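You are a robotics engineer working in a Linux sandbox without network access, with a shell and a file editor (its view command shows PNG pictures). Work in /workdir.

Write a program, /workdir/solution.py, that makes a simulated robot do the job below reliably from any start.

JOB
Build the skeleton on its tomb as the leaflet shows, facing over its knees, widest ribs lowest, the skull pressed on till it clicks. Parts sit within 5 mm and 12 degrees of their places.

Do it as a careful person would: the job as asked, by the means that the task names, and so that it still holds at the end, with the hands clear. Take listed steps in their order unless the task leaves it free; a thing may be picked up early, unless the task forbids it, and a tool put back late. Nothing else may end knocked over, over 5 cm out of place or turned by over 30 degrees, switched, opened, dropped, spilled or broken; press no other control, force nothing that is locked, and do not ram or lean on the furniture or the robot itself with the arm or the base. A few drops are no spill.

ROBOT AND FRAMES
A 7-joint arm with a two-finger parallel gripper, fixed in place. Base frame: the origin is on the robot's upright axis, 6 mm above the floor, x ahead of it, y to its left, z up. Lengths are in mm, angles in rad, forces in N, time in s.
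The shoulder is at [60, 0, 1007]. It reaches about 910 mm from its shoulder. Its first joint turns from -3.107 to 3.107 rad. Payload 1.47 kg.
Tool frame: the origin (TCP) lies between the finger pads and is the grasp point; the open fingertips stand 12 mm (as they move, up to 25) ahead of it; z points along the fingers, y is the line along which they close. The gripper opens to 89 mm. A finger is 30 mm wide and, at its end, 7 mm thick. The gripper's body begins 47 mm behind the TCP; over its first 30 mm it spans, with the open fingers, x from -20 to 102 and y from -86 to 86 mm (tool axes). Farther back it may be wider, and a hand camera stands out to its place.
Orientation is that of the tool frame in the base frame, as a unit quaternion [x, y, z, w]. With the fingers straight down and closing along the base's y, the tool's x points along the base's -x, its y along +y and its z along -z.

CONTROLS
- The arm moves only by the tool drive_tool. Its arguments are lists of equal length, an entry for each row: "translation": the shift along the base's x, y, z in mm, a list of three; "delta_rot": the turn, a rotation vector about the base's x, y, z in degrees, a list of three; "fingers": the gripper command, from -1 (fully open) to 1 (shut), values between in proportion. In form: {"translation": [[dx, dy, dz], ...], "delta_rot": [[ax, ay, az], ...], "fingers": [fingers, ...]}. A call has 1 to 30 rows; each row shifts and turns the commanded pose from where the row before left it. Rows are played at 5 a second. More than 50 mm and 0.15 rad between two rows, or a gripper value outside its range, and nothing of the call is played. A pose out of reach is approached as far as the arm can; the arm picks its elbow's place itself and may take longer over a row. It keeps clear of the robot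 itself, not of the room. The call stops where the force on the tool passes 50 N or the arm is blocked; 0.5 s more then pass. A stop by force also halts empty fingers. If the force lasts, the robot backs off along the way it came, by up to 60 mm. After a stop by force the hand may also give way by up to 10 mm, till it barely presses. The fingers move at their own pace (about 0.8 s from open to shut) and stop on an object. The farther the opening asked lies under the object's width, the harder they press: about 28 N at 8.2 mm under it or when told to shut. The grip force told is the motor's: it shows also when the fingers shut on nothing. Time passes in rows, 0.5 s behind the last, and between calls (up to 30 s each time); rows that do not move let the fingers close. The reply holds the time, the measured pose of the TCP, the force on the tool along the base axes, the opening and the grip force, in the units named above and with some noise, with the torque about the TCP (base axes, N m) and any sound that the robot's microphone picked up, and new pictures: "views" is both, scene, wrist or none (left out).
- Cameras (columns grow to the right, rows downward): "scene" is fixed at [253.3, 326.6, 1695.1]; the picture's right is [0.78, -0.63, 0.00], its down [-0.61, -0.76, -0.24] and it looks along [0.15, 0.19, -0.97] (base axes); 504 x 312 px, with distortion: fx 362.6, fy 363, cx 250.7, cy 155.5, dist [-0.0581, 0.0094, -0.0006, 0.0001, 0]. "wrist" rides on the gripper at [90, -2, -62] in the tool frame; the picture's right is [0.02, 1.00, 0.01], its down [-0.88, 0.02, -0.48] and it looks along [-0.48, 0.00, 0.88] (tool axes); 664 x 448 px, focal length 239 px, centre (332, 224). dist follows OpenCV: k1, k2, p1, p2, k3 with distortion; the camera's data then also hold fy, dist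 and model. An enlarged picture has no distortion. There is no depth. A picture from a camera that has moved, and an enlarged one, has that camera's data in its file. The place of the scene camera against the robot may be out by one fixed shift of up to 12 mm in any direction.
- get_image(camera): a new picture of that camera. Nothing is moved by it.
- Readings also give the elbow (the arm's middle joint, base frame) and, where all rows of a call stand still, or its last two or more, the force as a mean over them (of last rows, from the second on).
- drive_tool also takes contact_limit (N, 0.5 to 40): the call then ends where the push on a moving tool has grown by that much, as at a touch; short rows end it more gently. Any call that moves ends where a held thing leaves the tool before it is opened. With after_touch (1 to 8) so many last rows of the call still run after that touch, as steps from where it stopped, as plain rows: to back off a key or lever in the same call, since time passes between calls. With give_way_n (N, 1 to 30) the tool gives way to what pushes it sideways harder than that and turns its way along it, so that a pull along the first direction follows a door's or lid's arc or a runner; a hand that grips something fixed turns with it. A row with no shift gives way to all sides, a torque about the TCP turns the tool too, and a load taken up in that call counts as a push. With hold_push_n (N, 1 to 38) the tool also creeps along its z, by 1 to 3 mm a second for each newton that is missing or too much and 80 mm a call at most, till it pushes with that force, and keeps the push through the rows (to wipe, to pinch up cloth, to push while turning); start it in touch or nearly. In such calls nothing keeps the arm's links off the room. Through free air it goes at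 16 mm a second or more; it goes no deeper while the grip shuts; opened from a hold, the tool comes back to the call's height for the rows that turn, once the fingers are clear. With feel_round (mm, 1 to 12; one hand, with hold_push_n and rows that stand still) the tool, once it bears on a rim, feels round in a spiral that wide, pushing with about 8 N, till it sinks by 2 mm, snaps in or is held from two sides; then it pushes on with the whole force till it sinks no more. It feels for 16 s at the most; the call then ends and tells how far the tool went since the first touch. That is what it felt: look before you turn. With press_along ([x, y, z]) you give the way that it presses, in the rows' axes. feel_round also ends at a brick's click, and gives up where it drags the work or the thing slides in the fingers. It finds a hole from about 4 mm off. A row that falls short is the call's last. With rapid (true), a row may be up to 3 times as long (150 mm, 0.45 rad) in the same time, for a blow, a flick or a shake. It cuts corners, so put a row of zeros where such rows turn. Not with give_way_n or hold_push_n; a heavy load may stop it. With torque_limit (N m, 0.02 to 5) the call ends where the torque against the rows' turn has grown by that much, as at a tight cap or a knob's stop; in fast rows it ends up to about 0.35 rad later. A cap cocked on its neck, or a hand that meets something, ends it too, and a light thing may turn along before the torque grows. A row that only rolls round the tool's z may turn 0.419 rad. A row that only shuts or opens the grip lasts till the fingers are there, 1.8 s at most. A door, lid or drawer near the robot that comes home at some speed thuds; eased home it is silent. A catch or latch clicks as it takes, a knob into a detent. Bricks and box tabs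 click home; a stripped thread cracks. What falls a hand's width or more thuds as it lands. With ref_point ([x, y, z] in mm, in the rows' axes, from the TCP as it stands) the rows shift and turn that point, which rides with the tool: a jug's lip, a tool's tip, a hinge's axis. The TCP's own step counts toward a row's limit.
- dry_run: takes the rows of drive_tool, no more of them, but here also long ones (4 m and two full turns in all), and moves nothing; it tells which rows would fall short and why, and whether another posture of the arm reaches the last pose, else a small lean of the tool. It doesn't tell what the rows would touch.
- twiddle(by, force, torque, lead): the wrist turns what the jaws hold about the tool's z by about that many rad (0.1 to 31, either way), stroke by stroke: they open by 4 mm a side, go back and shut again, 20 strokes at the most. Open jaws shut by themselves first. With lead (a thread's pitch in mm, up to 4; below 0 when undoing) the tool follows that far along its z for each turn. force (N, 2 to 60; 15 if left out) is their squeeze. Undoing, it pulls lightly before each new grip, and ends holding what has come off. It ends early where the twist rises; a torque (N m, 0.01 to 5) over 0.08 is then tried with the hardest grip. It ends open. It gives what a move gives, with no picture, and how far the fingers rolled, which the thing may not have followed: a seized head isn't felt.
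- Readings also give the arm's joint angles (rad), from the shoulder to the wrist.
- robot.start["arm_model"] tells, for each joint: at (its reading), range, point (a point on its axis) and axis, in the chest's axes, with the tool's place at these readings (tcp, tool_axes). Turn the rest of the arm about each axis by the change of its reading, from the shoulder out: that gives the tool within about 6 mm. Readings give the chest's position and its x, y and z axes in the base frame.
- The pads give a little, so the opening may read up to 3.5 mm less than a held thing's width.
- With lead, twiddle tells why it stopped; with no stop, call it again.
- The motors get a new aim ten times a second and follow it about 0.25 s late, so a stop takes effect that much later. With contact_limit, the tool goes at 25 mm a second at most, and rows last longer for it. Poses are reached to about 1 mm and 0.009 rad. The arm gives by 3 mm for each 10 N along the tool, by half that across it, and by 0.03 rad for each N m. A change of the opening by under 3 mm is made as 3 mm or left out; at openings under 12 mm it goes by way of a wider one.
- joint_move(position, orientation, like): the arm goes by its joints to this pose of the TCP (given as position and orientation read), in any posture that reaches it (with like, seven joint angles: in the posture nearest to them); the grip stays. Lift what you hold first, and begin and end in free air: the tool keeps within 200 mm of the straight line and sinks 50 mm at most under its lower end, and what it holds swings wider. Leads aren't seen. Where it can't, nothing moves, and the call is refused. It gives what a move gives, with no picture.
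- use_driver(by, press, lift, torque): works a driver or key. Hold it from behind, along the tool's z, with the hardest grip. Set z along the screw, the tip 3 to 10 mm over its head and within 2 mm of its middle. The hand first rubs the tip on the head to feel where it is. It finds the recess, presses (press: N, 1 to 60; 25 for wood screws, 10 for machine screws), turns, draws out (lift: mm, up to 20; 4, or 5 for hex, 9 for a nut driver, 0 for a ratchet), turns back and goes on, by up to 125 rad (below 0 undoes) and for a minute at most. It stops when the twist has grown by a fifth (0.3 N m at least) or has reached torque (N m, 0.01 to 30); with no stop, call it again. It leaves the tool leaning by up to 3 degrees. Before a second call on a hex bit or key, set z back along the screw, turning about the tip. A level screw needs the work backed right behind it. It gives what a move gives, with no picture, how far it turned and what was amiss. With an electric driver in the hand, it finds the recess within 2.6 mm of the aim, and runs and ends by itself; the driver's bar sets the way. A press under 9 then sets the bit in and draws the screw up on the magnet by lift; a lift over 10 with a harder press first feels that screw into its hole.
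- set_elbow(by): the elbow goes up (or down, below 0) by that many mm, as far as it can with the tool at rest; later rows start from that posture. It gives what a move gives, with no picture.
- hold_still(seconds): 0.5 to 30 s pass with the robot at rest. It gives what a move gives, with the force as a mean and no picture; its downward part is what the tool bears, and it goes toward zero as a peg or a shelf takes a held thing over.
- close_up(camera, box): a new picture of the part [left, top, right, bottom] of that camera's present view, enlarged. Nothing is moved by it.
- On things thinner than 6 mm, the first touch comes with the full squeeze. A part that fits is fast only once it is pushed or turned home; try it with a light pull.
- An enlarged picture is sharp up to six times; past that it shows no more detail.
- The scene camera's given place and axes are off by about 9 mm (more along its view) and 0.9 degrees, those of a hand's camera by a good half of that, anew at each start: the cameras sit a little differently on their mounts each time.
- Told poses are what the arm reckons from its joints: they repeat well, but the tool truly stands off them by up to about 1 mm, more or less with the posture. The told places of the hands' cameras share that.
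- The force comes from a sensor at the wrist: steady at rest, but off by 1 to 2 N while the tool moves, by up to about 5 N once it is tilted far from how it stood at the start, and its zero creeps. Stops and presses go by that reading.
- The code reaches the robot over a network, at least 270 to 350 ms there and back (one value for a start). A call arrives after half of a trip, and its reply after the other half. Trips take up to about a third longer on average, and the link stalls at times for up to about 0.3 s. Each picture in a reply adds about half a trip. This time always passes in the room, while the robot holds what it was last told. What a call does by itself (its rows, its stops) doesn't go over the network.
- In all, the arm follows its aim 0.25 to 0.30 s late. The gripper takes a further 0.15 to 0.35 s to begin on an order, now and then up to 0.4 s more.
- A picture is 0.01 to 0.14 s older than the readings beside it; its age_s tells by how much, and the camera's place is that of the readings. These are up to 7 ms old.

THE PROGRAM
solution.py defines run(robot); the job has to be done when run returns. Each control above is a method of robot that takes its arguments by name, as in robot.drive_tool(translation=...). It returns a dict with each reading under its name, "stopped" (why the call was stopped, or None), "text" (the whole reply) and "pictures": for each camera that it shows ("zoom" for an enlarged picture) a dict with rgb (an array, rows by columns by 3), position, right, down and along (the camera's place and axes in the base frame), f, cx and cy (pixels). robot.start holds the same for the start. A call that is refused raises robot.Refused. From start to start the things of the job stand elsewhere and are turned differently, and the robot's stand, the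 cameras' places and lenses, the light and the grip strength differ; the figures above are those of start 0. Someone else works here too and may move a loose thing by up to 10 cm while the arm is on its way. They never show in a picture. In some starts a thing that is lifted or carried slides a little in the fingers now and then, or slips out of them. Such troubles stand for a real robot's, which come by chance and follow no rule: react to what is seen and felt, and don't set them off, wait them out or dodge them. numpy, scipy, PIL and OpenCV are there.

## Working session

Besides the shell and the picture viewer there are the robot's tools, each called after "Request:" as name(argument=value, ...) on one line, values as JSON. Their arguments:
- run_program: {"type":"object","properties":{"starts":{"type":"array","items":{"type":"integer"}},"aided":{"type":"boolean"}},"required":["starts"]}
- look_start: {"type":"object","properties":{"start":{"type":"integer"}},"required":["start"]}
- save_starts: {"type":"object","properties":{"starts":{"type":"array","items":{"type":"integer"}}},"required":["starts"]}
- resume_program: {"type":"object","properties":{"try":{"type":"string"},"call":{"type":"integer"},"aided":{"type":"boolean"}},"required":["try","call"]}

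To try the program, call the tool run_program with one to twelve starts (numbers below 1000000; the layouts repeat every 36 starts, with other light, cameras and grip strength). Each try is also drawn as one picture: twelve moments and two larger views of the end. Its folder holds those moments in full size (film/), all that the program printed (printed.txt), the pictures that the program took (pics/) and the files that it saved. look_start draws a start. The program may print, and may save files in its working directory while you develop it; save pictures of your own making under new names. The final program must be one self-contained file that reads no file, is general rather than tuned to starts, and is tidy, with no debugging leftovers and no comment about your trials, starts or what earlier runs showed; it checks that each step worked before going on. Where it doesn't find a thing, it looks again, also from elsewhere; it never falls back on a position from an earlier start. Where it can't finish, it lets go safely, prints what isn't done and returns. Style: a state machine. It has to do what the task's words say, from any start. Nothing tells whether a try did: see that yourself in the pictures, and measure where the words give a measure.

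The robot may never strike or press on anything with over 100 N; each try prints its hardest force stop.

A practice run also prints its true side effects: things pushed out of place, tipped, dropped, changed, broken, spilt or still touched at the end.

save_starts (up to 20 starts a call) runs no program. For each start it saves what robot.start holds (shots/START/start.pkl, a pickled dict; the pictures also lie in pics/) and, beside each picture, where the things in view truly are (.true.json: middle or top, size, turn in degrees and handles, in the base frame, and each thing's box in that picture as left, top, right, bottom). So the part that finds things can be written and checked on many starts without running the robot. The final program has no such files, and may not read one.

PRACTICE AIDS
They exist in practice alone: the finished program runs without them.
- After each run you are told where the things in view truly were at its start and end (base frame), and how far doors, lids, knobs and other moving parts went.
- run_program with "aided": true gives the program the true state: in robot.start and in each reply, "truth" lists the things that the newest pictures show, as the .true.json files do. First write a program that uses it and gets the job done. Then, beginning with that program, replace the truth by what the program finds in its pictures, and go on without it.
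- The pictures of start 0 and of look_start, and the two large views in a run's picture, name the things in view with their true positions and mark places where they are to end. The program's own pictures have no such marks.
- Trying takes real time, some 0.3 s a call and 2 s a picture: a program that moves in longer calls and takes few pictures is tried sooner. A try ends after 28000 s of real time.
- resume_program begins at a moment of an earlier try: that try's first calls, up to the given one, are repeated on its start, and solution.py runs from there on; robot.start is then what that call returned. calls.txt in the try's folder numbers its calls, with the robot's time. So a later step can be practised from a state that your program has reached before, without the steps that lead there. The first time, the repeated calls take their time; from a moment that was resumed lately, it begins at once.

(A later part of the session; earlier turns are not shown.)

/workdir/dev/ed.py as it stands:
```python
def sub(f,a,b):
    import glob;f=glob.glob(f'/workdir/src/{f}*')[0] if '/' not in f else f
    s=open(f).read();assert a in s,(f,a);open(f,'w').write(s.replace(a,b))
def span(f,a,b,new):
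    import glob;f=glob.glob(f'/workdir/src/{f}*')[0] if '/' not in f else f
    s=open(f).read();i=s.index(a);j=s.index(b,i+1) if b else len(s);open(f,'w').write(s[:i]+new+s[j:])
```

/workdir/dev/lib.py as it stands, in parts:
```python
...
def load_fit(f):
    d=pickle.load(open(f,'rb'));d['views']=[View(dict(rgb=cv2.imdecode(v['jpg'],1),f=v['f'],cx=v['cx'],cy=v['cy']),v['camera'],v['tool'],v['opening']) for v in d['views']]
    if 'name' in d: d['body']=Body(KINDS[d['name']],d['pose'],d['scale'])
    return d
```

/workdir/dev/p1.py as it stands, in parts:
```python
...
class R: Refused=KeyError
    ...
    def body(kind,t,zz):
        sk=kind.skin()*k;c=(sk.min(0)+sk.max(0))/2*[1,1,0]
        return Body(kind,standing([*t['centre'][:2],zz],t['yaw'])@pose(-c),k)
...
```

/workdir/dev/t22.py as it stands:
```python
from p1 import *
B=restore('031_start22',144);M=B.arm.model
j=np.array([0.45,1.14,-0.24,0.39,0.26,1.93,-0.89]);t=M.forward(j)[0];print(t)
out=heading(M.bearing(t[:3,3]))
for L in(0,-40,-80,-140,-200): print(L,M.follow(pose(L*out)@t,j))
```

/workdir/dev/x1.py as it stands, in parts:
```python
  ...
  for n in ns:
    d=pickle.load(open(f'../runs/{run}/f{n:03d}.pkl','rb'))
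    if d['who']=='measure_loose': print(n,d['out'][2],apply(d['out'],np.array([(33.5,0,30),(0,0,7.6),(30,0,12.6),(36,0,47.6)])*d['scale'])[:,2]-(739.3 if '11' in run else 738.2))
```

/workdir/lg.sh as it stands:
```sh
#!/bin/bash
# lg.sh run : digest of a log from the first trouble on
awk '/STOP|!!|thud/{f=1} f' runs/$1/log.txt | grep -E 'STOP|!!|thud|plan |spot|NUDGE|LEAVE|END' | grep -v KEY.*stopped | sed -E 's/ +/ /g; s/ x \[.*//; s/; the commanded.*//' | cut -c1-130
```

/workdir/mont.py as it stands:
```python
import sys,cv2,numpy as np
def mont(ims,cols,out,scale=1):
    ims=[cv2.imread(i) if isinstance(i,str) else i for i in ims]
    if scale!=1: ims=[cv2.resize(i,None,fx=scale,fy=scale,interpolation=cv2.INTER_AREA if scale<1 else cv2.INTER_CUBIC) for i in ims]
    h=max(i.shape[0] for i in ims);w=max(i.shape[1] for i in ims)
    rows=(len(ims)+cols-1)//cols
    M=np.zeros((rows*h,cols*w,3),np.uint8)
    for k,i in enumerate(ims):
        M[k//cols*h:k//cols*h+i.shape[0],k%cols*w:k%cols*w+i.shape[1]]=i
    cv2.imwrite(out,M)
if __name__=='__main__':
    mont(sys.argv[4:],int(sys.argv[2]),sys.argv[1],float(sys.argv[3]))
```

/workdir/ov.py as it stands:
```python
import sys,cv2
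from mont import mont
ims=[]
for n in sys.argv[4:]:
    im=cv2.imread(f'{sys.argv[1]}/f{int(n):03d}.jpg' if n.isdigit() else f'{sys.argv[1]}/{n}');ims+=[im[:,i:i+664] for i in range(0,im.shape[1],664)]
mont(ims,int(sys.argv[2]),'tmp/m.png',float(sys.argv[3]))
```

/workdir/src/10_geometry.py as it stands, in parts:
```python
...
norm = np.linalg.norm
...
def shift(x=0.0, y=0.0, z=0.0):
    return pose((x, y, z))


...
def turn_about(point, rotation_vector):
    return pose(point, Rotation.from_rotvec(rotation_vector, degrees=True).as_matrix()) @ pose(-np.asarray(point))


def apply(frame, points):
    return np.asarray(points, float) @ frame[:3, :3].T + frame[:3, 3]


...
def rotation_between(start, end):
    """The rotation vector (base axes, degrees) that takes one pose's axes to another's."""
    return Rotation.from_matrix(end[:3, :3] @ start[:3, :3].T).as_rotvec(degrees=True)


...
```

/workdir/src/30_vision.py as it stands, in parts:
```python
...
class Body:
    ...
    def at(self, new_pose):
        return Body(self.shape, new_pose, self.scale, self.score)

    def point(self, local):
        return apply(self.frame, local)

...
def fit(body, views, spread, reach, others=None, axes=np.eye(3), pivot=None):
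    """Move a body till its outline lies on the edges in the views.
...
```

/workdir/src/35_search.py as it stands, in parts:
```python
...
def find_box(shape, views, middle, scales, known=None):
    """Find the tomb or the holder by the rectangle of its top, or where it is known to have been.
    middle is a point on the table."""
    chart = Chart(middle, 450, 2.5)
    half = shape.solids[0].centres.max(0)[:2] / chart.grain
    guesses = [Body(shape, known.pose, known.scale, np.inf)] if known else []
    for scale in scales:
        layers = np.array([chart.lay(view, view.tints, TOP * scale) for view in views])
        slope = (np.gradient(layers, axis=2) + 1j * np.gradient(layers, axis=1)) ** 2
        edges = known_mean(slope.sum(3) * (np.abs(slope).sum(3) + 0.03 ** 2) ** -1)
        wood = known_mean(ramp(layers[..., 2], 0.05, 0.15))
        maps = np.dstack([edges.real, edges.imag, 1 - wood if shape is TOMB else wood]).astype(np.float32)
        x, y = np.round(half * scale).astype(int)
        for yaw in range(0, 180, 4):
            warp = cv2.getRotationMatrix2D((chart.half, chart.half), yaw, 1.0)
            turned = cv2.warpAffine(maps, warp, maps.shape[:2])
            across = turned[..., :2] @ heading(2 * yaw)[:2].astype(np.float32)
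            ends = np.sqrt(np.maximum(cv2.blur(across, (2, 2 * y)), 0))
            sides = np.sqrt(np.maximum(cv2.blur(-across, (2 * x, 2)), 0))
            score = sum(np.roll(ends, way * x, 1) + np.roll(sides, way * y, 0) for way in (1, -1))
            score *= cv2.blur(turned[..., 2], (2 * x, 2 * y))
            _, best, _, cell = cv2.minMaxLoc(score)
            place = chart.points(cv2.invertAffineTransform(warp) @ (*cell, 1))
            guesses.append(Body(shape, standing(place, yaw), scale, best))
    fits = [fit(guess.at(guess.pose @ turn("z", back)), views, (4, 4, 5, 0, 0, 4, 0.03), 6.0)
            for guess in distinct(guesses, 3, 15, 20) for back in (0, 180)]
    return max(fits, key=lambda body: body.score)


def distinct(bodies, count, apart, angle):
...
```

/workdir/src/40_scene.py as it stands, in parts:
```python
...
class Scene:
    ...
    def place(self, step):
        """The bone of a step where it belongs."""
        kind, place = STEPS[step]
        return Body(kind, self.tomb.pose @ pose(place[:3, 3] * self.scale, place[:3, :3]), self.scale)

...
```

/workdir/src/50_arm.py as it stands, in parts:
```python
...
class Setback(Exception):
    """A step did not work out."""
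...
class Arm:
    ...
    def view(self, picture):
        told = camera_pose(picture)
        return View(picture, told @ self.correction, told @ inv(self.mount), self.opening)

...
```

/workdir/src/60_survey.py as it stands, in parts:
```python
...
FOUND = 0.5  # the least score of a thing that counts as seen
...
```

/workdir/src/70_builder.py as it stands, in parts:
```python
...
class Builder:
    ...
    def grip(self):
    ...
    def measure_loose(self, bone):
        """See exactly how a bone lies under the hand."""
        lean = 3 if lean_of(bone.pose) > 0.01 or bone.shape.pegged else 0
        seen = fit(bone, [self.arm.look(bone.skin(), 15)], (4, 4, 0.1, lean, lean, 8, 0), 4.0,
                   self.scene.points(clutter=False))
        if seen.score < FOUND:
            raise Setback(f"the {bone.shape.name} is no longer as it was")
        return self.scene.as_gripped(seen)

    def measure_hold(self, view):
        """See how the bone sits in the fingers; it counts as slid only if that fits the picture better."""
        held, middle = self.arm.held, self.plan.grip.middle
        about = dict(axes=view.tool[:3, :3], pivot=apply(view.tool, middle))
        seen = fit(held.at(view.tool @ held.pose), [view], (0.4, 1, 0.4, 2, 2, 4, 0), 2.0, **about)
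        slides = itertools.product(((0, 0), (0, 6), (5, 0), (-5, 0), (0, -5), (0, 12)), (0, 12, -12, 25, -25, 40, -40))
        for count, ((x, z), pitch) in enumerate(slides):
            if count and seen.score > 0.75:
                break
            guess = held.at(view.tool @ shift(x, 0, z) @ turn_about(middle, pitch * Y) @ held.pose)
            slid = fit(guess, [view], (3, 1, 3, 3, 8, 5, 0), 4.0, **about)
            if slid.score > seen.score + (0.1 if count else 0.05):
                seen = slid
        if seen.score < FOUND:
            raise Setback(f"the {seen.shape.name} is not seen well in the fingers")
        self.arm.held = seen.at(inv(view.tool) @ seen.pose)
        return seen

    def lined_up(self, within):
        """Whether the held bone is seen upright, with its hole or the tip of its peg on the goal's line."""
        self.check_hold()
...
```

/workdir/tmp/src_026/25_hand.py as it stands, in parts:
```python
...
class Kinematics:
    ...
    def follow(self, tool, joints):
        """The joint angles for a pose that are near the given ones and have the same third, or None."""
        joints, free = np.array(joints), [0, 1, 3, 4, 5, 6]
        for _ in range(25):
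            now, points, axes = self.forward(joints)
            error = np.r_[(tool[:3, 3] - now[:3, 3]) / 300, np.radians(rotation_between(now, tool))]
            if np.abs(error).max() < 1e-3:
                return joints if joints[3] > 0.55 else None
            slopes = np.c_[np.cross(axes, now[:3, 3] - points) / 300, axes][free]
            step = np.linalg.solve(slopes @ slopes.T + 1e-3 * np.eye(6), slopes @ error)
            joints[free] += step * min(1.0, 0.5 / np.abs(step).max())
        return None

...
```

```bash
cd /workdir/dev && python3 - <<'E'
from ed import *
sub('25_hand','''        joints, free = np.array(joints), [0, 1, 3, 4, 5, 6]
''','''        joints, free = np.array(joints), [0, 1, 3, 4, 5, 6]
        joints[3] = max(joints[3], 0.7)
''')
E
python3 t22.py | tail -5; cd ..; awk '/CHOOSE step 10/{f=1} f' runs/031_start15/log.txt | grep -v 'KEY.*stopped\|travel' | sed -E 's/ +/ /g' | cut -c1-130 | head -120
```

```text
0 None
-40 [ 0.54  0.75 -0.24  1.09  0.2   1.63 -0.94]
-80 [ 0.58  0.57 -0.24  1.39  0.17  1.52 -0.94]
-140 [ 0.61  0.35 -0.24  1.71  0.12  1.4  -0.93]
-200 [ 0.63  0.15 -0.24  1.98  0.08  1.33 -0.91]
[982s c523] CHOOSE step 10
[982s c523] PRESS step 10
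 drive True err [0.3 0.6 2.2] F [ 0.2 -0.7 3. ] op 0.0
 KEY c531 heard : snap
[1003s c533] CHOOSE step 10
 plan arm w 9.7 mid [ 0. 0. 13.8] lean 3/1 sw 0.0/0.0 aside 15 to 10 cost 1.51 x [-1. 0. 0.]
[1003s c533] APPROACH step 10
 fit#108 measure_loose arm 0.99 d [-0.7 0.2 0. ] r [-0.1 -0.2 -0.1] 
[1010s c537] GRIP step 10
 drive True err [-0.4 -0.1 -0.8] F [ 0.4 -0.4 0.4] op 20.9
 drive True err [-0.4 0. -0.4] F [ 0.1 -0.3 0.6] op 9.2
[1026s c544] CARRY step 10
[1037s c548] AIM step 10
 fit#109 measure_hold arm 0.93 d [ 0.1 -0.1 0.7] r [-0.4 -0.5 -0.5] 
 fit#110 measure_hold arm 0.95 d [ 0.1 -0.1 0.7] r [-0.4 -0.6 -0.5] 
 fit#111 measure_seat shoulder bone 1.00 d [ 0.6 -0.1 0.1] r [-0.1 0.4 -0.5] 
[1037s c550] INSERT step 10
 fit#112 measure_hold arm 0.91 d [-0.1 0. -0.1] r [ 0.1 -0.4 0.1] 
 fit#113 measure_hold arm 0.92 d [-0.8 0. 0.6] r [-0.1 -3. -0.1] 
 drive True err [-0.8 0.5 -0.4] F [ 0. -1. 0.6] op 9.2
 fit#114 measure_hold arm 0.83 d [-0.5 -0. 0.4] r [-0.1 -0.8 -0.2] 
 fit#115 measure_hold arm 0.86 d [-1.6 -0. 1.4] r [-0. -4.4 -0. ] 
 drive True err [-1.1 0.7 -0.8] F [ 0.2 -0.8 0.4] op 9.2
[1048s c557] RELEASE step 10
 drive True err [-0.6 0.5 -0.7] F [ 0.3 -0.4 0.6] op 16.1
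 fit#116 release arm 0.98 d [-0.1 -0.1 -0.5] r [ 3.9 -3.6 -0.4] 
[1053s c560] CHOOSE step 11
 plan arm w 9.7 mid [ 0. 0. 10.8] lean 3/0 sw 0.0/0.0 aside 15 to 11 cost 0.70 x [-1. 0. 0.]
[1053s c560] APPROACH step 11
 fit#117 measure_loose arm 0.98 d [-0.9 0.2 0. ] r [-0. 0.1 -0. ] 
[1060s c564] GRIP step 11
 drive True err [ 0.4 -0.3 -0.6] F [ 0.4 -0.3 0.4] op 21.1
 drive True err [ 0.4 -0.1 -0.4] F [ 0.2 -0.3 0.5] op 9.2
[1076s c571] CARRY step 11
[1087s c576] AIM step 11
 fit#118 measure_hold arm 0.91 d [-0.3 0.2 0.4] r [-0.1 -0.9 -0.3] 
 fit#119 measure_hold arm 0.95 d [-1.4 0.2 1.4] r [-0.2 -5. -0.5] 
 fit#120 measure_seat shoulder bone 1.00 d [-0.7 -0.3 0.6] r [ 0.7 -1.5 -0.2] 
[1087s c578] INSERT step 11
 fit#121 measure_hold arm 0.92 d [-0.5 -0. 0.5] r [-0. -1.5 0.1] 
 fit#122 measure_hold arm 0.95 d [-0.8 -0. 0.8] r [-0. -3.1 0.1] 
 drive True err [ 0.3 0.4 -0.7] F [ 0.2 -0.8 0.3] op 9.2
 fit#123 measure_hold arm 0.79 d [-0.2 0. 0.1] r [ 0.2 -0.4 0.5] 
 fit#124 measure_hold arm 0.85 d [-1.7 0.1 1.4] r [ 0.2 -4.8 0.6] 
[1100s c586] AIM step 11
 fit#125 measure_hold arm 0.95 d [ 1. -0.1 -0.8] r [-0.2 1.9 -0.7] 
 fit#126 measure_hold arm 0.97 d [ 2.2 -0. -1.9] r [-0.2 6.1 -0.4] 
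[1100s c587] ADAPT step 11
[1100s c587] CARRY step 11
[1106s c590] AIM step 11
 fit#127 measure_hold arm 0.86 d [ 0.1 0. -0.1] r [0.2 0.4 0.5] 
 fit#128 measure_hold arm 0.87 d [ 1.2 0. -1.1] r [0.2 4.1 0.5] 
 fit#129 measure_seat shoulder bone 0.99 d [-0.1 -0.1 0.3] r [ 0.5 -0.8 0.3] 
[1106s c592] INSERT step 11
 fit#130 measure_hold arm 0.88 d [ 0.5 0. -0.3] r [-0.1 1.1 -0.1] 
 fit#131 measure_hold arm 0.88 d [ 0.6 -0. -0.4] r [-0.1 1.7 -0.3] 
 drive True err [-0.2 0.5 1.3] F [ 0.5 -0.1 3. ] op 9.2
 fit#132 measure_hold arm 0.84 d [-0.3 0. 0.2] r [ 0. -0.4 0.1] 
 fit#133 measure_hold arm 0.90 d [-1.9 0.1 1.5] r [ 0.2 -7. 0.5] 
[1119s c600] AIM step 11
 fit#134 measure_hold arm 0.96 d [-0.1 -0. 0.1] r [-0.1 -0.1 -0.3] 
 fit#135 measure_hold arm 0.88 d [ 2.3 -0. -2. ] r [-0.3 9.1 -0.5] 
[1119s c601] ADAPT step 11
[1119s c601] CARRY step 11
[1126s c605] AIM step 11
 fit#136 measure_hold arm 0.97 d [ 0.2 0. -0. ] r [-0.1 0.4 -0.1] 
 fit#137 measure_hold arm 0.98 d [ 2.7 -0. -2.2] r [-0.3 9.9 -0.4] 
 fit#138 measure_seat shoulder bone 0.98 d [0.2 0.3 0.1] r [ 0.4 -0.4 0.2] 
[1126s c607] INSERT step 11
 fit#139 measure_hold arm 0.92 d [-1.5 -0. 0.7] r [ 0.2 -2.1 0.4] 
 fit#140 measure_hold arm 0.93 d [-1.4 -0. 0.6] r [ 0.2 -2.6 0.5] 
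[1135s c613] AIM step 11
 fit#141 measure_hold arm 0.91 d [-0.3 -0. 1.8] r [-0.1 -1.5 -0.4] 
 fit#142 measure_hold arm 0.87 d [ 0.1 -0. 1.7] r [-0.2 1.4 -0.4] 
 fit#143 measure_seat shoulder bone 0.97 d [ 0.1 -0.3 0.1] r [0.3 0. 0.1] 
[1135s c615] INSERT step 11
 fit#144 measure_hold arm 0.87 d [ 0.1 0. -0.1] r [0.2 0.3 0.6] 
 fit#145 measure_hold arm 0.90 d [-0. 0. -0.] r [ 0.2 -0.7 0.7] 
 drive True err [-0.5 -0.1 0.7] F [ 0.8 -0.2 1.3] op 9.2
 fit#146 measure_hold arm 0.84 d [-0.1 0. 0.1] r [-0.1 0.1 -0.3] 
 fit#147 measure_hold arm 0.89 d [ 0.9 0. -0.4] r [-0.2 5.5 -0.2] 
 drive True err [-0. -0.1 4.5] F [ 1.1 -0.3 6.8] op 9.2
 !! Setback('the arm does not go home')
[1150s c624] RECOVER step 11
 drive True err [-0.4 -0.3 -0.3] F [ 0.1 -0.6 0.1] op 9.2
 drive False err [-0.4 0.5 19.8] F [ 0.4 -0.6 1.1] op 9.2
 drive True err [-0.3 0.5 0. ] F [ 0.6 -0.4 0.5] op 29.9
[1187s c640] SURVEY step 11
 fit#148 find_tomb tomb 0.86 d [-0.1 0.4 0. ] r [ 0. 0. -0.1] 
 fit#149 see_place arm 0.28 d [-0.1 -0.5 -2. ] r [1.5 1.6 3.7] 
 fit#150 see_place arm 0.25 d [ 0.3 -0.7 -2.5] r [ 0. -1.9 -1.9] 
 fit#151 see_place arm 0.26 d [-0.3 -0.2 -1.3] r [3.1 3.4 3.5] 
 fit#152 see_place arm 0.25 d [-0.1 0.2 0.9] r [ 1.8 0.2 -0.9] 
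 fit#153 see_place arm 0.28 d [-0.2 -0.5 -1.4] r [-2.1 -0.3 -1.3] 
 fit#154 see_place arm 0.25 d [-0.5 -0.6 -1.1] r [-2.9 1.6 -0.7] 
 fit#155 see_place arm 0.25 d [ 0.4 -0.7 -2.2] r [2. 1. 3.] 
 fit#156 see_place arm 0.21 d [ 0.8 -1.1 1.9] r [-3.9 -2.1 -1.4] 
 fit#157 see_place arm 0.26 d [ 0.5 -1. -1. ] r [-1. 0.5 1.8] 
 fit#158 find_holder arm 0.12 d [-2.5 2.5 -0.6] r [ 5.4 -0.7 -6.7] 
 fit#159 find_holder arm 0.16 d [-2.7 -0.2 0.4] r [-5.1 -0.2 7.7] 
 fit#160 find_holder arm 0.16 d [ 2.8 -1.6 0.1] r [-1.7 -0.5 4. ] 
 fit#161 find_holder arm 0.20 d [ 2.1 -2. -0. ] r [-2.6 -0.7 -6.3] 
 fit#162 find_holder arm 0.20 d [ 1.2 -0. 0.1] r [-2.7 -0.5 -6.6] 
 fit#163 find_holder arm 0.19 d [ 1.2 -1.4 0.1] r [-1. -5.3 -0.3] 
 fit#164 find_holder arm 0.12 d [ 0.8 -0.2 0.7] r [0.6 2.2 5.9] 
 fit#165 find_holder arm 0.14 d [ 0.7 -3.5 1.8] r [-1.6 2.2 6.3] 
 spot [355.8 338.7 734.9] arm 0.76 [397.8 376.4 742.7] yaw 171 lean 90
 cpu 9.0
[1279s c701] CHOOSE step 11
 plan arm w 11.8 mid [12. 0. 22.2] lean 40/50 sw 0.0/0.0 aside 49 to 11 cost 14.70 x [0.2 0.6 0.8]
[1279s c701] APPROACH step 11
 fit#166 measure_loose arm 0.93 d [-1.3 -1.9 -0.1] r [-0.4 -0.3 0. ] 
[1295s c707] GRIP step 11
 drive True err [-0.2 0.1 0.5] F [ 0. -0.3 0.3] op 22.9
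 drive True err [-0.1 0.1 0.7] F [ 0. -0.1 0.7] op 12.1
[1303s c710] CARRY step 11
[1322s c715] AIM step 11
 fit#167 measure_hold arm 0.79 d [0.9 0.9 1.9] r [-2.2 -0.3 2.7] 
 fit#168 measure_hold arm 0.96 d [-1. 0.1 3.9] r [-1.6 -0.8 3.9] 
[1322s c716] ADAPT step 11
```

View /workdir/runs/031_start15/film.png

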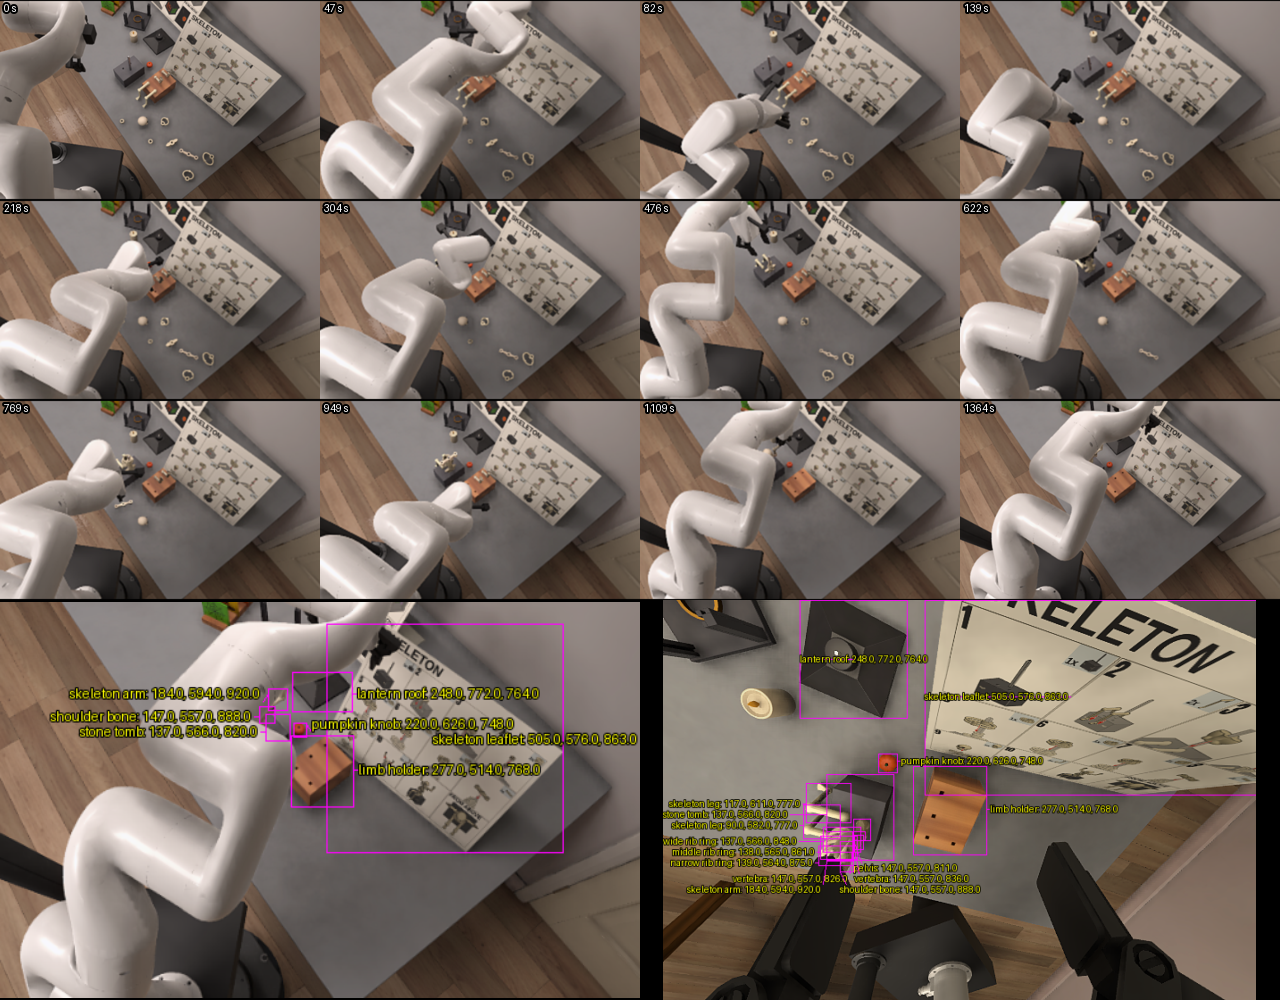

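```bash
cd /workdir && cat > dev/slides.py <<'E'
import glob,re,sys
import numpy as np
for f in sorted(glob.glob('/workdir/runs/0[23]*/log.txt')):
    L=open(f).read().split('\n');plan='';first=False
    for i,l in enumerate(L):
        if ' plan ' in l: plan=re.search(r'lean \S+',l)[0];first=True
        if 'AIM step' in l and first:
            first=False;F=[]
            for m in L[i+1:i+60]:
                if 'measure_hold' not in m: break
                g=re.search(r'#(\d+) measure_hold (.*?) (\d\.\d\d) d \[(.*?)\] r \[(.*?)\]',m);F.append((g[2],float(g[3]),np.array(g[4].split(),float),np.array(g[5].split(),float),g[1]))
            if len(F)>1:
                b=max(F[1:],key=lambda x:x[1])
                if b[1]>F[0][1]+.05 or np.linalg.norm(b[2])>2.2: print(f.split('/')[-2],b[4],b[0],plan,F[0][1],F[0][2],'->',b[1],b[2],b[3])
E
python3 dev/slides.py | sed -E 's/ +/ /g'
```

```text
024_start2 83 narrow ribs lean 0/0 0.28 [-0.3 1. -0.9] -> 0.96 [ 5. 0.2 -7. ] [-0.2 -0.4 -0.1]
024_start4 105 arm lean 13/16 0.32 [-0.1 -0.8 1. ] -> 0.7 [0.8 3. 0.4] [-4. 0.1 2.2]
024_start6 95 skull lean 10/10 0.94 [-0.2 2. -1. ] -> 0.94 [-0.1 2. -1. ] [-4.9 0.4 2. ]
024_start7 56 wide ribs lean 45/45 0.7 [1.5 2.2 1.6] -> 0.94 [1.6 2.2 1.5] [ 2.3 -1.2 -1.6]
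026_start2 80 wide ribs lean 25/25 0.21 [-0.2 -1.3 0.9] -> 0.95 [ 0.7 1. -4. ] [-0.5 -1.8 3.7]
027_start11 10 leg lean 8/5 0.98 [ 1.7 -0.2 -1.4] -> 0.98 [ 1.8 -0.2 -1.5] [-0.7 3.3 0.1]
027_start11 86 shoulder bone lean 25/25 0.41 [-0.3 -0.1 -0.6] -> 0.94 [-0.5 0.2 -0.4] [ 2.4 0.1 -4.7]
027_start11 95 skull lean 10/10 0.94 [ 0.8 2.9 -0.8] -> 0.95 [ 0.9 3. -0.8] [-3.6 0.3 -0.5]
027_start11 131 arm lean 4/4 0.44 [ 0.6 0. -0.3] -> 0.89 [ 0.5 -0.2 -0.1] [-0.1 -0.1 2.3]
027_start11 139 arm lean 4/4 0.89 [ 1.8 -1.8 0.1] -> 0.9 [ 1.8 -1.8 0.1] [0.3 0.2 2.8]
027_start11 199 arm lean 4/4 0.33 [ 0.4 0.2 -0.1] -> 0.45 [1.7 0.5 5.3] [ 0.7 5.7 -0.5]
027_start11 228 arm lean 4/4 0.42 [ 0.7 -0.3 -0.3] -> 0.91 [ 0.7 -0.6 -0. ] [-0.2 -0.3 2.5]
027_start11 236 arm lean 4/4 0.43 [ 0.7 -0.6 0.3] -> 0.91 [ 1. -0.8 0.1] [-0.1 -0.1 2.7]
027_start11 244 arm lean 4/4 0.42 [ 0.7 -0.3 -0.2] -> 0.91 [ 0.7 -0.6 0. ] [0.1 0. 2.5]
027_start11 248 arm lean 4/4 0.9 [ 1.7 -1.7 0.2] -> 0.91 [ 1.8 -1.7 0.2] [0. 0. 2.7]
027_start12 62 vertebra lean 35/35 0.7 [ 0.3 -1.2 0. ] -> 0.76 [ 3. -1.9 4.8] [ 1.4 18.5 4.6]
027_start19 217 arm lean 37/37 0.99 [-0.3 0.2 1.9] -> 0.97 [-0.6 0.1 2.3] [-0.1 -2.6 0. ]
027_start19 221 arm lean 37/37 0.98 [-0.7 -0. 1.6] -> 0.98 [-1.1 -0.1 2. ] [ 0. -2.7 0.1]
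027_start19 225 arm lean 38/38 0.98 [-0.8 0.7 1.8] -> 0.95 [-1.4 0.6 2.4] [-0.1 -3.9 0.2]
027_start19 229 arm lean 39/39 0.97 [-1.1 1.1 1.9] -> 0.99 [-1.6 1.1 2.5] [-0.1 -4. 0.3]
027_start19 233 arm lean 41/41 0.98 [-1.4 -0.4 2.3] -> 0.97 [-2.1 -0.5 3.1] [ 0.9 -5.9 0.5]
027_start19 237 arm lean 43/43 0.94 [-1.3 0.7 2.8] -> 0.96 [-2.2 0.5 3.7] [ 1.3 -7.9 0.9]
027_start19 249 arm lean 16/16 0.12 [0.4 0.1 0.5] -> 0.96 [-2.9 -1.7 -0.2] [-9.5 16.6 1.7]
028_start11 32 pelvis lean 12/44 0.83 [ 0.7 1.1 -0.3] -> 0.82 [ 1.8 0.5 -1.6] [ 0.2 -2. 0.6]
028_start11 81 narrow ribs lean 5/5 0.92 [-1.9 -0.2 -0.2] -> 0.93 [-2.3 -0.1 0.1] [-0.1 -1. -0.1]
028_start11 117 skull lean 10/10 0.95 [ 0.8 1.7 -1. ] -> 0.95 [ 0.9 1.7 -1.1] [-3.8 0.4 -1.5]
028_start12 43 vertebra lean 35/35 0.71 [ 0.1 0. -0.2] -> 0.74 [-1. -0.9 6.1] [ 0.7 32.9 6.4]
028_start19 169 arm lean 0/0 0.46 [0.1 0.1 2.3] -> 0.87 [-0.4 0.1 8.3] [-0.7 11.9 2.1]
029_start13 180 arm lean 40/51 0.76 [2.3 0.3 1.8] -> 1.0 [1.9 0. 2.1] [-1.4 0.7 4.5]
029_start14 49 vertebra lean 40/40 0.94 [ 0. -1.5 -1.4] -> 0.94 [ 0.5 -1.5 -1.9] [-0.5 -0.6 0.8]
029_start14 84 wide ribs lean 15/15 0.3 [-0.8 -0.7 1.1] -> 0.93 [ 2.4 -0.8 -5.8] [-0.3 -0. 0.2]
030_start10 43 leg lean 36/55 0.98 [ 2. -1.2 -1.1] -> 0.98 [ 2. -1.2 -1.1] [-1.4 0.1 -2.2]
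030_start15 19 leg lean 8/5 0.96 [ 2.6 -0.2 -0.2] -> 0.98 [ 3. -0.2 -0.7] [-1.9 -0.2 -0.6]
031_start14 78 narrow ribs lean 5/5 0.3 [-0.6 -0.1 1.4] -> 0.96 [-3.2 -0.5 -0.7] [ 0. -1.1 0. ]
031_start14 105 arm lean 3/1 0.97 [-2.8 -1.1 3.8] -> 0.97 [-2.8 -1.1 3.9] [ 0.3 -5. -0.2]
031_start15 168 arm lean 40/50 0.79 [0.9 0.9 1.9] -> 0.96 [-1. 0.1 3.9] [-1.6 -0.8 3.9]
031_start2 178 arm lean 30/60 0.48 [ 0.5 -0.2 0.1] -> 0.68 [ 5.7 1.2 -3.6] [-8. -1.6 0.6]
031_start2 682 arm lean 0/0 0.89 [ 1.6 -1.6 -0.2] -> 0.9 [ 1.8 -1.6 -0.3] [0.2 0.4 2.5]
031_start2 686 arm lean 30/60 0.93 [-0.9 -0.4 0.9] -> 0.96 [-2.1 -0.8 1.9] [-2.2 -2.8 3.7]
031_start20 94 narrow ribs lean 0/0 0.26 [-0.3 0.2 0.7] -> 0.94 [ 1.7 0.1 -0.2] [-0.2 -1.4 -0.1]
031_start20 158 arm lean 40/51 0.92 [-0.3 0.8 1.1] -> 0.96 [-1.1 1.1 1.9] [ 1.4 -2.3 -4.4]
```

```bash
cd /workdir/dev && cat > t_pitch.py <<'E'
from lib import *
import re
rows=[]
for f in sorted(glob.glob('/workdir/runs/0[23]*/log.txt')):
    if int(f.split('/')[-2][:3])<24: continue
    L=open(f).read().split('\n');first=False
    for i,l in enumerate(L):
        if ' plan ' in l:
            plan=l;first=(' '+sys.argv[1]+' ' in l) and float(re.search(r'cost (\S+)',l)[1])<3.5
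        if 'AIM step' in l and first and 'measure_hold' in L[i+1]:
            first=False;n=int(re.search(r'#(\d+)',L[i+1])[1]);p=f.replace('log.txt',f'f{n:03d}.pkl');d=load_fit(p)
            b=d['body'];A=d['axes'];o=[]
            for sp in((.4,1,.4,2,0,4,0),(3,1,3,3,8,5,0)):
                r=b
                for k in range(2): r=fit(r,d['views'],sp,3.,None,A,d['pivot'])
                o+=[round(r.score,2),((r.point((0,0,-13))-b.point((0,0,-13)))@A).round(1),round((rotation_between(b.pose,r.pose)@A)[1],1)]
            print(p[14:-4],re.search(r'mid \[.*?\]',plan)[0][-6:-1],round(b.scale,3),*o)
E
python3 t_pitch.py arm | sed -E 's/ +/ /g'
```

```text
024_start1/f130 13.9 1.077 0.97 [-0.1 0.5 0.2] 0.0 0.97 [-0.1 0.5 0.2] 0.1
024_start1/f139 10.9 1.077 0.96 [-0.2 -0.5 0.4] 0.0 0.96 [-0.1 -0.5 0.4] 0.1
024_start3/f099 13.9 0.995 0.99 [ 0.3 -0. 0.2] 0.0 0.99 [ 0.4 -0. 0.1] 0.4
024_start3/f108 10.9 0.995 0.9 [0.1 0.1 1.5] -0.0 0.88 [-1.4 0.1 1.4] -4.4
024_start4/f161 10.9 1.043 0.98 [-0.2 -1.3 0.7] -0.0 0.98 [-0.5 -1.3 0.5] -1.1
024_start6/f103 13.9 1.038 0.95 [-0. -0.3 -0.2] -0.0 0.93 [-0.3 -0.2 -0.1] -0.8
024_start6/f112 10.9 1.038 0.93 [0.5 0.5 0.1] 0.0 0.89 [ 0.9 0.5 -1.2] -0.2
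024_start7/f103 13.9 1.059 0.95 [-0.7 0.1 1.7] -0.0 0.95 [-0.4 0.1 1.6] 1.1
024_start7/f112 10.9 1.059 0.97 [0. 1. 0.6] 0.0 0.96 [0.3 1. 0.4] 0.7
026_start4/f108 10.9 1.043 0.95 [-0. -0.7 0.4] 0.0 0.98 [ 0.5 -0.8 0. ] 1.0
026_start8/f144 13.8 0.954 0.89 [ 0.7 -0.4 -0.4] 0.0 0.89 [ 0.8 -0.4 -0.4] 0.2
026_start8/f153 10.8 0.954 0.99 [ 0.6 -0.2 -0.2] -0.0 0.99 [ 0.5 -0.2 -0.2] -0.5
027_start19/f142 13.9 1.006 0.95 [-0.3 0.1 0.5] -0.0 0.95 [-0.4 0.1 0.6] -0.2
027_start9/f109 10.8 0.926 0.9 [-0.2 -0.3 0.6] -0.0 0.9 [-0.3 -0.3 0.7] -0.3
027_start9/f139 10.8 0.926 0.99 [-0.3 0.4 0.6] 0.0 0.99 [-0.4 0.4 0.6] -0.2
028_start11/f142 10.9 1.04 0.98 [ 0.3 -0.3 -0. ] 0.0 0.98 [ 0.3 -0.3 -0.1] 0.1
028_start12/f185 10.8 0.932 0.91 [-1.3 -0.5 0.7] 0.0 0.91 [-1.2 -0.5 0.7] 0.3
028_start12/f235 10.8 0.932 0.96 [ 0.1 -0.4 0.5] -0.0 0.96 [ 0.3 -0.4 0.3] 0.8
028_start19/f147 13.9 1.007 0.92 [ 0.6 -0.9 -0.1] 0.0 0.91 [ 0.6 -0.9 -0.1] 0.2
030_start10/f143 13.9 1.08 0.91 [-0.3 -0.4 0.9] -0.0 0.91 [ 0. -0.4 0.3] 0.8
031_start14/f104 16.9 1.066 0.84 [-0.6 -1.2 2. ] 0.0 0.96 [-4. -1.1 3.8] -5.2
031_start14/f113 10.9 1.066 0.82 [-0. -0.1 -0.2] -0.0 0.8 [-0.3 -0.2 0. ] -1.0
031_start15/f109 13.8 0.956 0.91 [0.2 0. 0.6] -0.0 0.93 [0. 0. 0.7] -0.6
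031_start15/f118 10.8 0.956 0.93 [-0.1 0.3 0.2] -0.0 0.93 [-4.9 0.3 2.3] -10.2
031_start16/f099 13.9 1.032 0.88 [ 0.5 -0.6 0.5] -0.0 0.88 [ 0.5 -0.6 0.5] -0.1
031_start16/f108 10.9 1.032 0.96 [0.4 0.3 0.2] 0.0 0.95 [0.4 0.3 0.2] -0.0
031_start17/f101 13.9 1.057 0.94 [-0. -0.5 -0.1] -0.0 0.93 [-0.3 -0.4 0. ] -0.7
031_start17/f110 10.9 1.057 0.96 [ 0.2 0.3 -0.1] 0.0 0.95 [0.1 0.3 0. ] -0.5
031_start18/f116 13.9 1.052 0.94 [-0.3 -0.1 1.3] 0.0 0.97 [-1.3 -0. 2. ] -2.0
031_start18/f125 10.9 1.052 0.87 [-0.2 0.1 0.7] -0.0 0.92 [-1.3 0.1 1.3] -2.4
031_start21/f147 13.9 1.019 0.93 [ 0.4 0.7 -0.2] -0.0 0.94 [ 0.2 0.7 -0.1] -0.5
031_start21/f156 10.9 1.019 0.95 [ 0.4 -0. -0.2] -0.0 0.95 [ 0.1 0. -0. ] -0.7
031_start23/f099 13.8 0.953 0.94 [-0.3 -0. 0.3] -0.0 0.95 [-0.3 -0. 0.3] 0.2
031_start23/f108 10.8 0.953 0.99 [-0.1 -0. 0.4] 0.0 0.99 [-0.2 -0. 0.4] -0.3
```

```bash
cd /workdir/dev && python3 - <<'E'
from ed import *
span('70_builder','    def measure_hold','        if seen.score < FOUND:\n            raise Setback(f"the {seen.shape.name} is not seen well','''    def measure_hold(self, view):
        """See how the bone sits in the fingers; it counts as slid or tipped only if that fits the picture better.
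        How a limb is tipped is hard to see, so at first it is taken to be as it was gripped."""
        held, middle = self.arm.held, self.plan.grip.middle
        play = 0 if held.shape.pegged and self.tries < 2 else 2

        def fitted(x, z, pitch, spread, reach=4.0):
            guess = held.at(view.tool @ shift(x, 0, z) @ turn_about(middle, pitch * Y) @ held.pose)
            return fit(guess, [view], spread, reach, axes=view.tool[:3, :3], pivot=apply(view.tool, middle))

        seen = fitted(0, 0, 0, (0.4, 1, 0.4, 2, play, 4, 0), 2.0)
        tips = [(0, 4 * play)] + [(pitch, 8) for pitch in (6, -6, 15, -15, 27, -27, 40, -40)]
        slides = ((0, 0), (0, 6), (5, 0), (-5, 0), (0, -5), (5, -7), (-5, -7), (0, 12))
        for count, ((pitch, leeway), (x, z)) in enumerate(itertools.product(tips, slides)):
            if count and seen.score > 0.75:
                break
            slid = fitted(x, z, pitch, (3, 1, 3, 3, leeway, 5, 0))
            if slid.score > seen.score + (0.1 if count else 0.05):
                seen = slid
''')
E
cd ..; awk '/INSPECT/{f=1} f' runs/031_start15/log.txt | grep -v 'KEY.*stopped' | sed -E 's/ +/ /g;s/want.*//' | cut -c1-100 | grep -v 'leg' | head -40
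```

```text
[1344s c732] INSPECT step 12
 travel [242. 558. 972.] -> [ 130. 527. 1025.] lean 30 () 
 travel [ 130. 526. 1026.] -> [ -2. 453. 1047.] lean 10 () 
 travel [ -2. 453. 1046.] -> [ 313. 618. 1047.] lean 10 () 
 fit#177 measure_box tomb 0.87 d [ 0. -0.3 0. ] r [0. 0. 0.1] 
 fit#196 see_place shoulder bone 0.80 d [ 0.1 -0. 0.5] r [-2.5 -1.9 -0.5] 
 fit#197 see_place shoulder bone 0.76 d [0.1 0. 0.5] r [-2.5 -2. -5.5] 
 fit#198 see_place shoulder bone 0.78 d [ 0.1 -0. 0.6] r [-2.6 -1.8 4.5] 
 fit#199 see_place skull 0.73 d [-0.2 0.4 1.8] r [ 2. 1.2 -3.8] 
 fit#200 see_place skull 0.78 d [-3.4 -0.9 1.8] r [-1.4 9. 5.3] 
 fit#201 see_place skull 0.73 d [-0.3 0.4 1.7] r [2. 1.2 1. ] 
 fit#202 see_place arm 0.88 d [-0.2 0.2 0.1] r [ 2.1 -2.4 0.2] 
 fit#203 see_place arm 0.55 d [-1.2 0.2 -0.9] r [ 3.7 5.4 -6.6] 
 fit#204 see_place arm 0.88 d [-0.2 0.2 0.1] r [ 2. -2.5 5.2] 
 fit#205 see_place arm 0.88 d [-0.2 0.2 0.2] r [4.8 0.5 0.4] 
 fit#206 see_place arm 0.88 d [-0.2 0.2 0.1] r [ 5. 0.6 -4.6] 
 fit#207 see_place arm 0.55 d [ 0.4 -0.6 0.1] r [-1.3 -3.7 5.9] 
 fit#208 see_place arm 0.54 d [-1.2 0.2 -0.9] r [ 1.2 2.4 -1.7] 
 fit#209 see_place arm 0.46 d [-1.7 0.6 0.1] r [ 1.9 6.4 -6.6] 
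 fit#210 see_place arm 0.88 d [-0.2 0.2 0.1] r [-0.6 -5.5 5.1] 
 fit#211 see_place arm 0.60 d [ 0.5 -0.3 0.5] r [-4.8 -2.7 -7.1] 
 fit#212 see_place arm 0.33 d [1.2 1.2 0.9] r [ 2.8 -0.2 0.5] 
 fit#213 see_place arm 0.80 d [0.4 0.5 0.1] r [ 0.2 -0.2 -1.1] 
 fit#214 see_place arm 0.81 d [0.5 0.5 0.1] r [-2.7 -3. -6.1] 
 fit#215 see_place arm 0.59 d [ 0.8 -0.1 0.1] r [ -7.4 -5.4 -11.9] 
 fit#216 see_place arm 0.55 d [-0.2 0.9 0.2] r [ 1.8 1.3 -0.1] 
 fit#217 see_place arm 0.53 d [ 1.4 -0.4 -0.6] r [-3.3 -5.5 -7.8] 
 fit#218 see_place arm 0.31 d [-0.1 -1.2 -0.8] r [-1.9 -1.9 -1.8] 
 fit#219 see_place arm 0.59 d [ 0.5 -0.3 0.7] r [-2.2 0.5 -2.2] 
END 1364s calls 744 cpu 112
```

```bash
cd /workdir/dev && python3 - <<'E'
from ed import *
sub('60_survey','''        return max(fits, key=lambda body: body.score)

    def find_in_place''','''        return max(fits, key=lambda body: body.score - norm(rotation_between(place.pose, body.pose)) / 120)

    def find_in_place''')
E
cd ..; grep -n -B9 "met something" runs/031_start2/log.txt | grep -v 'KEY.*stopped' | sed -E 's/ +/ /g;s/want.*//' | cut -c1-130; ./lg.sh 031_start2 | grep -v 'spot.* 0\.[0-3]'
```

```text
301- cpu 8.0
302-[886s c471] CHOOSE step 8
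303- plan shoulder bone w 16.8 mid [-9. 0. 18.] lean 0/0 sw 0.0/0.0 aside 45 to 8 cost 7.05 x [1. 0. 0.]
304-[886s c471] APPROACH step 8
305- travel [ 439. -80. 1021.] -> [722. 209. 812.] lean 0 (0.0,) 
306- fit#87 measure_loose shoulder bone 0.98 d [ 0.1 -0.3 0.2] r [0. 0. 0.] 
307-[900s c476] GRIP step 8
309- drive False err [ 0.9 -0.7 5.6] F [ 0.3 -0.4 0.8] op 27.5
310: !! Setback('the fingers met something on their way to the shoulder bone')
--
334- cpu 7.5
335-[994s c538] CHOOSE step 8
336- plan shoulder bone w 16.8 mid [ 9. 0. 18.] lean 0/0 sw 1.1/0.0 aside 50 to 8 cost 7.94 x [-1. 0. 0.]
337-[994s c538] APPROACH step 8
338- travel [ 439. -80. 1020.] -> [722. 209. 812.] lean 0 (1.1,) 
339- fit#92 measure_loose shoulder bone 0.97 d [-0.4 -0.4 0.1] r [ 0. 0. -0.] 
340-[1008s c543] GRIP step 8
342- drive False err [ 0.6 -0.3 5.5] F [ 0.2 -0.5 0.5] op 28.3
343: !! Setback('the fingers met something on their way to the shoulder bone')
 STOP stopped in row 5: the held thing left the tool
 !! Setback('the bone has slipped out')
 spot [505.1 183. 730.1] narrow ribs 0.91 [502.8 182.1 730.7] yaw 126 lean 0
 plan narrow ribs w 41.7 mid [ 0. 0. 17.1] lean 5/5 sw 0.0/0.0 aside 25 to 7 cost 2.33
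[779s c408] NUDGE step 8
 spot [649.1 191. 730.1] shoulder bone 0.85 [679.1 198.6 730.5] yaw 13 lean 0
 plan shoulder bone w 16.8 mid [-9. 0. 18.] lean 0/0 sw 0.0/0.0 aside 45 to 8 cost 7.05
 !! Setback('the fingers met something on their way to the shoulder bone')
 spot [649.1 191. 730.1] shoulder bone 0.98 [679.2 198.5 730.8] yaw 13 lean 0
 plan shoulder bone w 16.8 mid [ 9. 0. 18.] lean 0/0 sw 1.1/0.0 aside 50 to 8 cost 7.94
 !! Setback('the fingers met something on their way to the shoulder bone')
 spot [649.1 191. 730.1] shoulder bone 0.94 [679. 198.3 730.9] yaw 13 lean 0
 plan shoulder bone w 16.8 mid [-9. 0. 21.4] lean 40/40 sw 1.1/0.0 aside 50 to 8 cost 7.84
 plan skull w 41.2 mid [0. 0. 9.8] lean 0/0 sw 0.0/0.0 aside 29 to 9 cost 0.69
 plan arm w 10.5 mid [ 0. 0. 13.9] lean 3/1 sw 0.0/0.0 aside 15 to 11 cost 1.73
 STOP stopped in row 7: the held thing left the tool
 KEY c693 heard : thud
 !! Setback('the bone has slipped out')
 spot [597.1 155. 730.1] arm 0.78 [560.9 202.6 738.4] yaw 3 lean 89
 plan arm w 12.5 mid [12. 0. 21.4] lean 29/60 sw 0.0/1.35 aside 38 to 10 cost 13.10
 STOP stopped in row 1: the held thing left the tool
 KEY c787 heard : thud
 !! Setback('the bone has slipped out')
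 spot [569.1 179. 730.1] arm 0.80 [633.7 173.1 738. ] yaw 121 lean 90
 plan arm w 12.7 mid [12. 0. 21.8] lean 30/60 sw 1.1/-1.5 aside 38 to 11 cost 14.32
 !! Setback('the arm does not go home')
 spot [545.1 215. 730.1] arm 0.95 [485.1 220.8 738.3] yaw -59 lean 90
 plan arm w 10.5 mid [ 0. 0. 10.9] lean 18/15 sw 0.0/0.0 aside 15 to 10 cost 30.87
 plan arm w 13.0 mid [ 0. 0. 20.7] lean 0/0 sw 0.0/0.0 aside 15 to None cost 18.39
[2018s c1119] LEAVE step 11
 plan arm w 12.9 mid [ 9. 0. 22.2] lean 30/60 sw 0.0/-1.5 aside 39 to 11 cost 12.46
END 2107s calls 1169 cpu 168
```

```bash
cd /workdir && sed -n 308p runs/031_start2/log.txt; awk '/cost 14.32/{f=1} f; /does not go home/{exit}' runs/031_start2/log.txt | grep -v 'KEY.*stopped' | sed -E 's/ +/ /g;s/want.*//' | awk '/measure_hold/{if($4>b){b=$4;l=$0}; n++; next} {if(n) print l" (n="n")"; n=0;b=0; print}' | cut -c1-130; python3 ov.py runs/031_start2 2 1 87 178
```

```text
   KEY c477 stopped in row 12 : the force on the tool changed by as much as was asked; the commanded pose now lies on the row's line, as far along as the tool got
 plan arm w 12.7 mid [12. 0. 21.8] lean 30/60 sw 1.1/-1.5 aside 38 to 11 cost 14.32 x [0.2 0.5 0.8]
[1573s c874] APPROACH step 10
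 travel [ 493. -123. 1042.] -> [563. 177. 808.] lean 30 (1.1,) 
 fit#167 measure_loose arm 0.94 d [ 0. -0.6 0.1] r [-0.7 0.1 -0.1] 
[1588s c878] GRIP step 10
 drive True err [0.2 0.7 0.3] F [ 1.6 -0.2 0.4] op 23.1
 drive True err [0.1 0.8 0.6] F [ 1.7 -0.1 1.1] op 12.8
[1597s c881] CARRY step 10
 travel [589. 186. 781.] -> [598. 225. 959.] lean 60 (-1.5,) 
[1640s c906] AIM step 10
 fit#178 measure_hold arm 0.68 d [ 5.7 1.2 -3.6] r [-8. -1.6 0.6]  (n=43)
[1640s c907] ADAPT step 10
[1640s c907] CARRY step 10
 travel [597. 225. 959.] -> [612. 230. 947.] lean 75 (-0.7,) 
[1659s c916] AIM step 10
 fit#234 measure_hold arm 0.61 d [ 0.8 -0.9 -2.8] r [ 5.5 -0.1 -0.8]  (n=43)
 fit#254 measure_seat shoulder bone 0.97 d [-0.2 -1. -0.1] r [-0.4 0.1 0. ] 
[1659s c918] INSERT step 10
 fit#284 measure_hold arm 0.59 d [-1.2 -0.6 7.1] r [1.2 3.5 0.3]  (n=43)
 drive False err [ 0.5 -0.8 6.1] F [1.2 0.4 2.8] op 12.8
 drive False err [ 0.7 -1.4 5.2] F [1.5 0. 3.1] op 12.8
 drive False err [ 0.7 -1.8 4.6] F [-1.8 -2.3 9.2] op 12.8
[1679s c927] AIM step 10
 fit#299 measure_hold arm 0.61 d [-0.8 -0.7 1.1] r [1. 0.8 1.1]  (n=43)
 fit#341 measure_seat shoulder bone 0.98 d [-0. 0.3 0. ] r [ 0. -0.1 0.4] 
[1679s c929] INSERT step 10
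 fit#372 measure_hold arm 0.62 d [-3. -0.1 1.5] r [ 3.8 0.6 -2.4]  (n=43)
 drive False err [0.4 0.1 6.3] F [ 0.6 -0.4 2.8] op 12.8
 drive True err [ 0.7 -0.5 4.5] F [-0.5 -2.1 9.1] op 12.8
[1697s c937] AIM step 10
 fit#408 measure_hold arm 0.67 d [ 2. -0.4 -3.7] r [ 5.5 1.1 -1.6]  (n=43)
 fit#428 measure_seat shoulder bone 0.99 d [-0.1 0.1 0. ] r [-0. -0.3 -0.3] 
[1697s c939] INSERT step 10
 fit#452 measure_hold arm 0.64 d [ 1.2 -0.6 -2.7] r [ 5. 1.2 -1.5]  (n=43)
 drive False err [-0.2 -0.8 5.6] F [ 0.7 -1.4 6.7] op 12.8
 drive True err [ 0.2 -1.2 3.7] F [-0.5 -1.3 8.1] op 12.8
[1715s c947] AIM step 10
 fit#495 measure_hold arm 0.64 d [ 2. -0.5 -3.7] r [ 5.5 0.8 -1.4]  (n=43)
 fit#515 measure_seat shoulder bone 1.00 d [ 0.2 -0.1 0. ] r [ 0. -0. -0.1] 
[1715s c949] INSERT step 10
 fit#517 measure_hold arm 0.60 d [-0.4 -0.1 0.3] r [-0.1 -0.2 0.1]  (n=43)
 drive False err [ 0.3 -0.5 5.2] F [1.3 0.5 2.5] op 12.8
 drive True err [ 0.7 -1. 3.9] F [-0.8 -1. 8.2] op 12.8
[1734s c957] AIM step 10
 fit#582 measure_hold arm 0.66 d [ 1.5 -0.8 -3.2] r [ 5.9 0.8 -0.9]  (n=43)
 fit#602 measure_seat shoulder bone 0.99 d [0.1 0.3 0.1] r [ 0. -0. 0.2] 
[1734s c959] INSERT step 10
 fit#626 measure_hold arm 0.61 d [ 2. -0. -3.7] r [ 3.6 0.4 -2.6]  (n=43)
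 drive False err [ 0.8 -0.3 5.5] F [1.1 0. 3.1] op 12.8
 drive True err [ 1. -0.8 3.7] F [-0.4 -1.4 8. ] op 12.8
 !! Setback('the arm does not go home')
```

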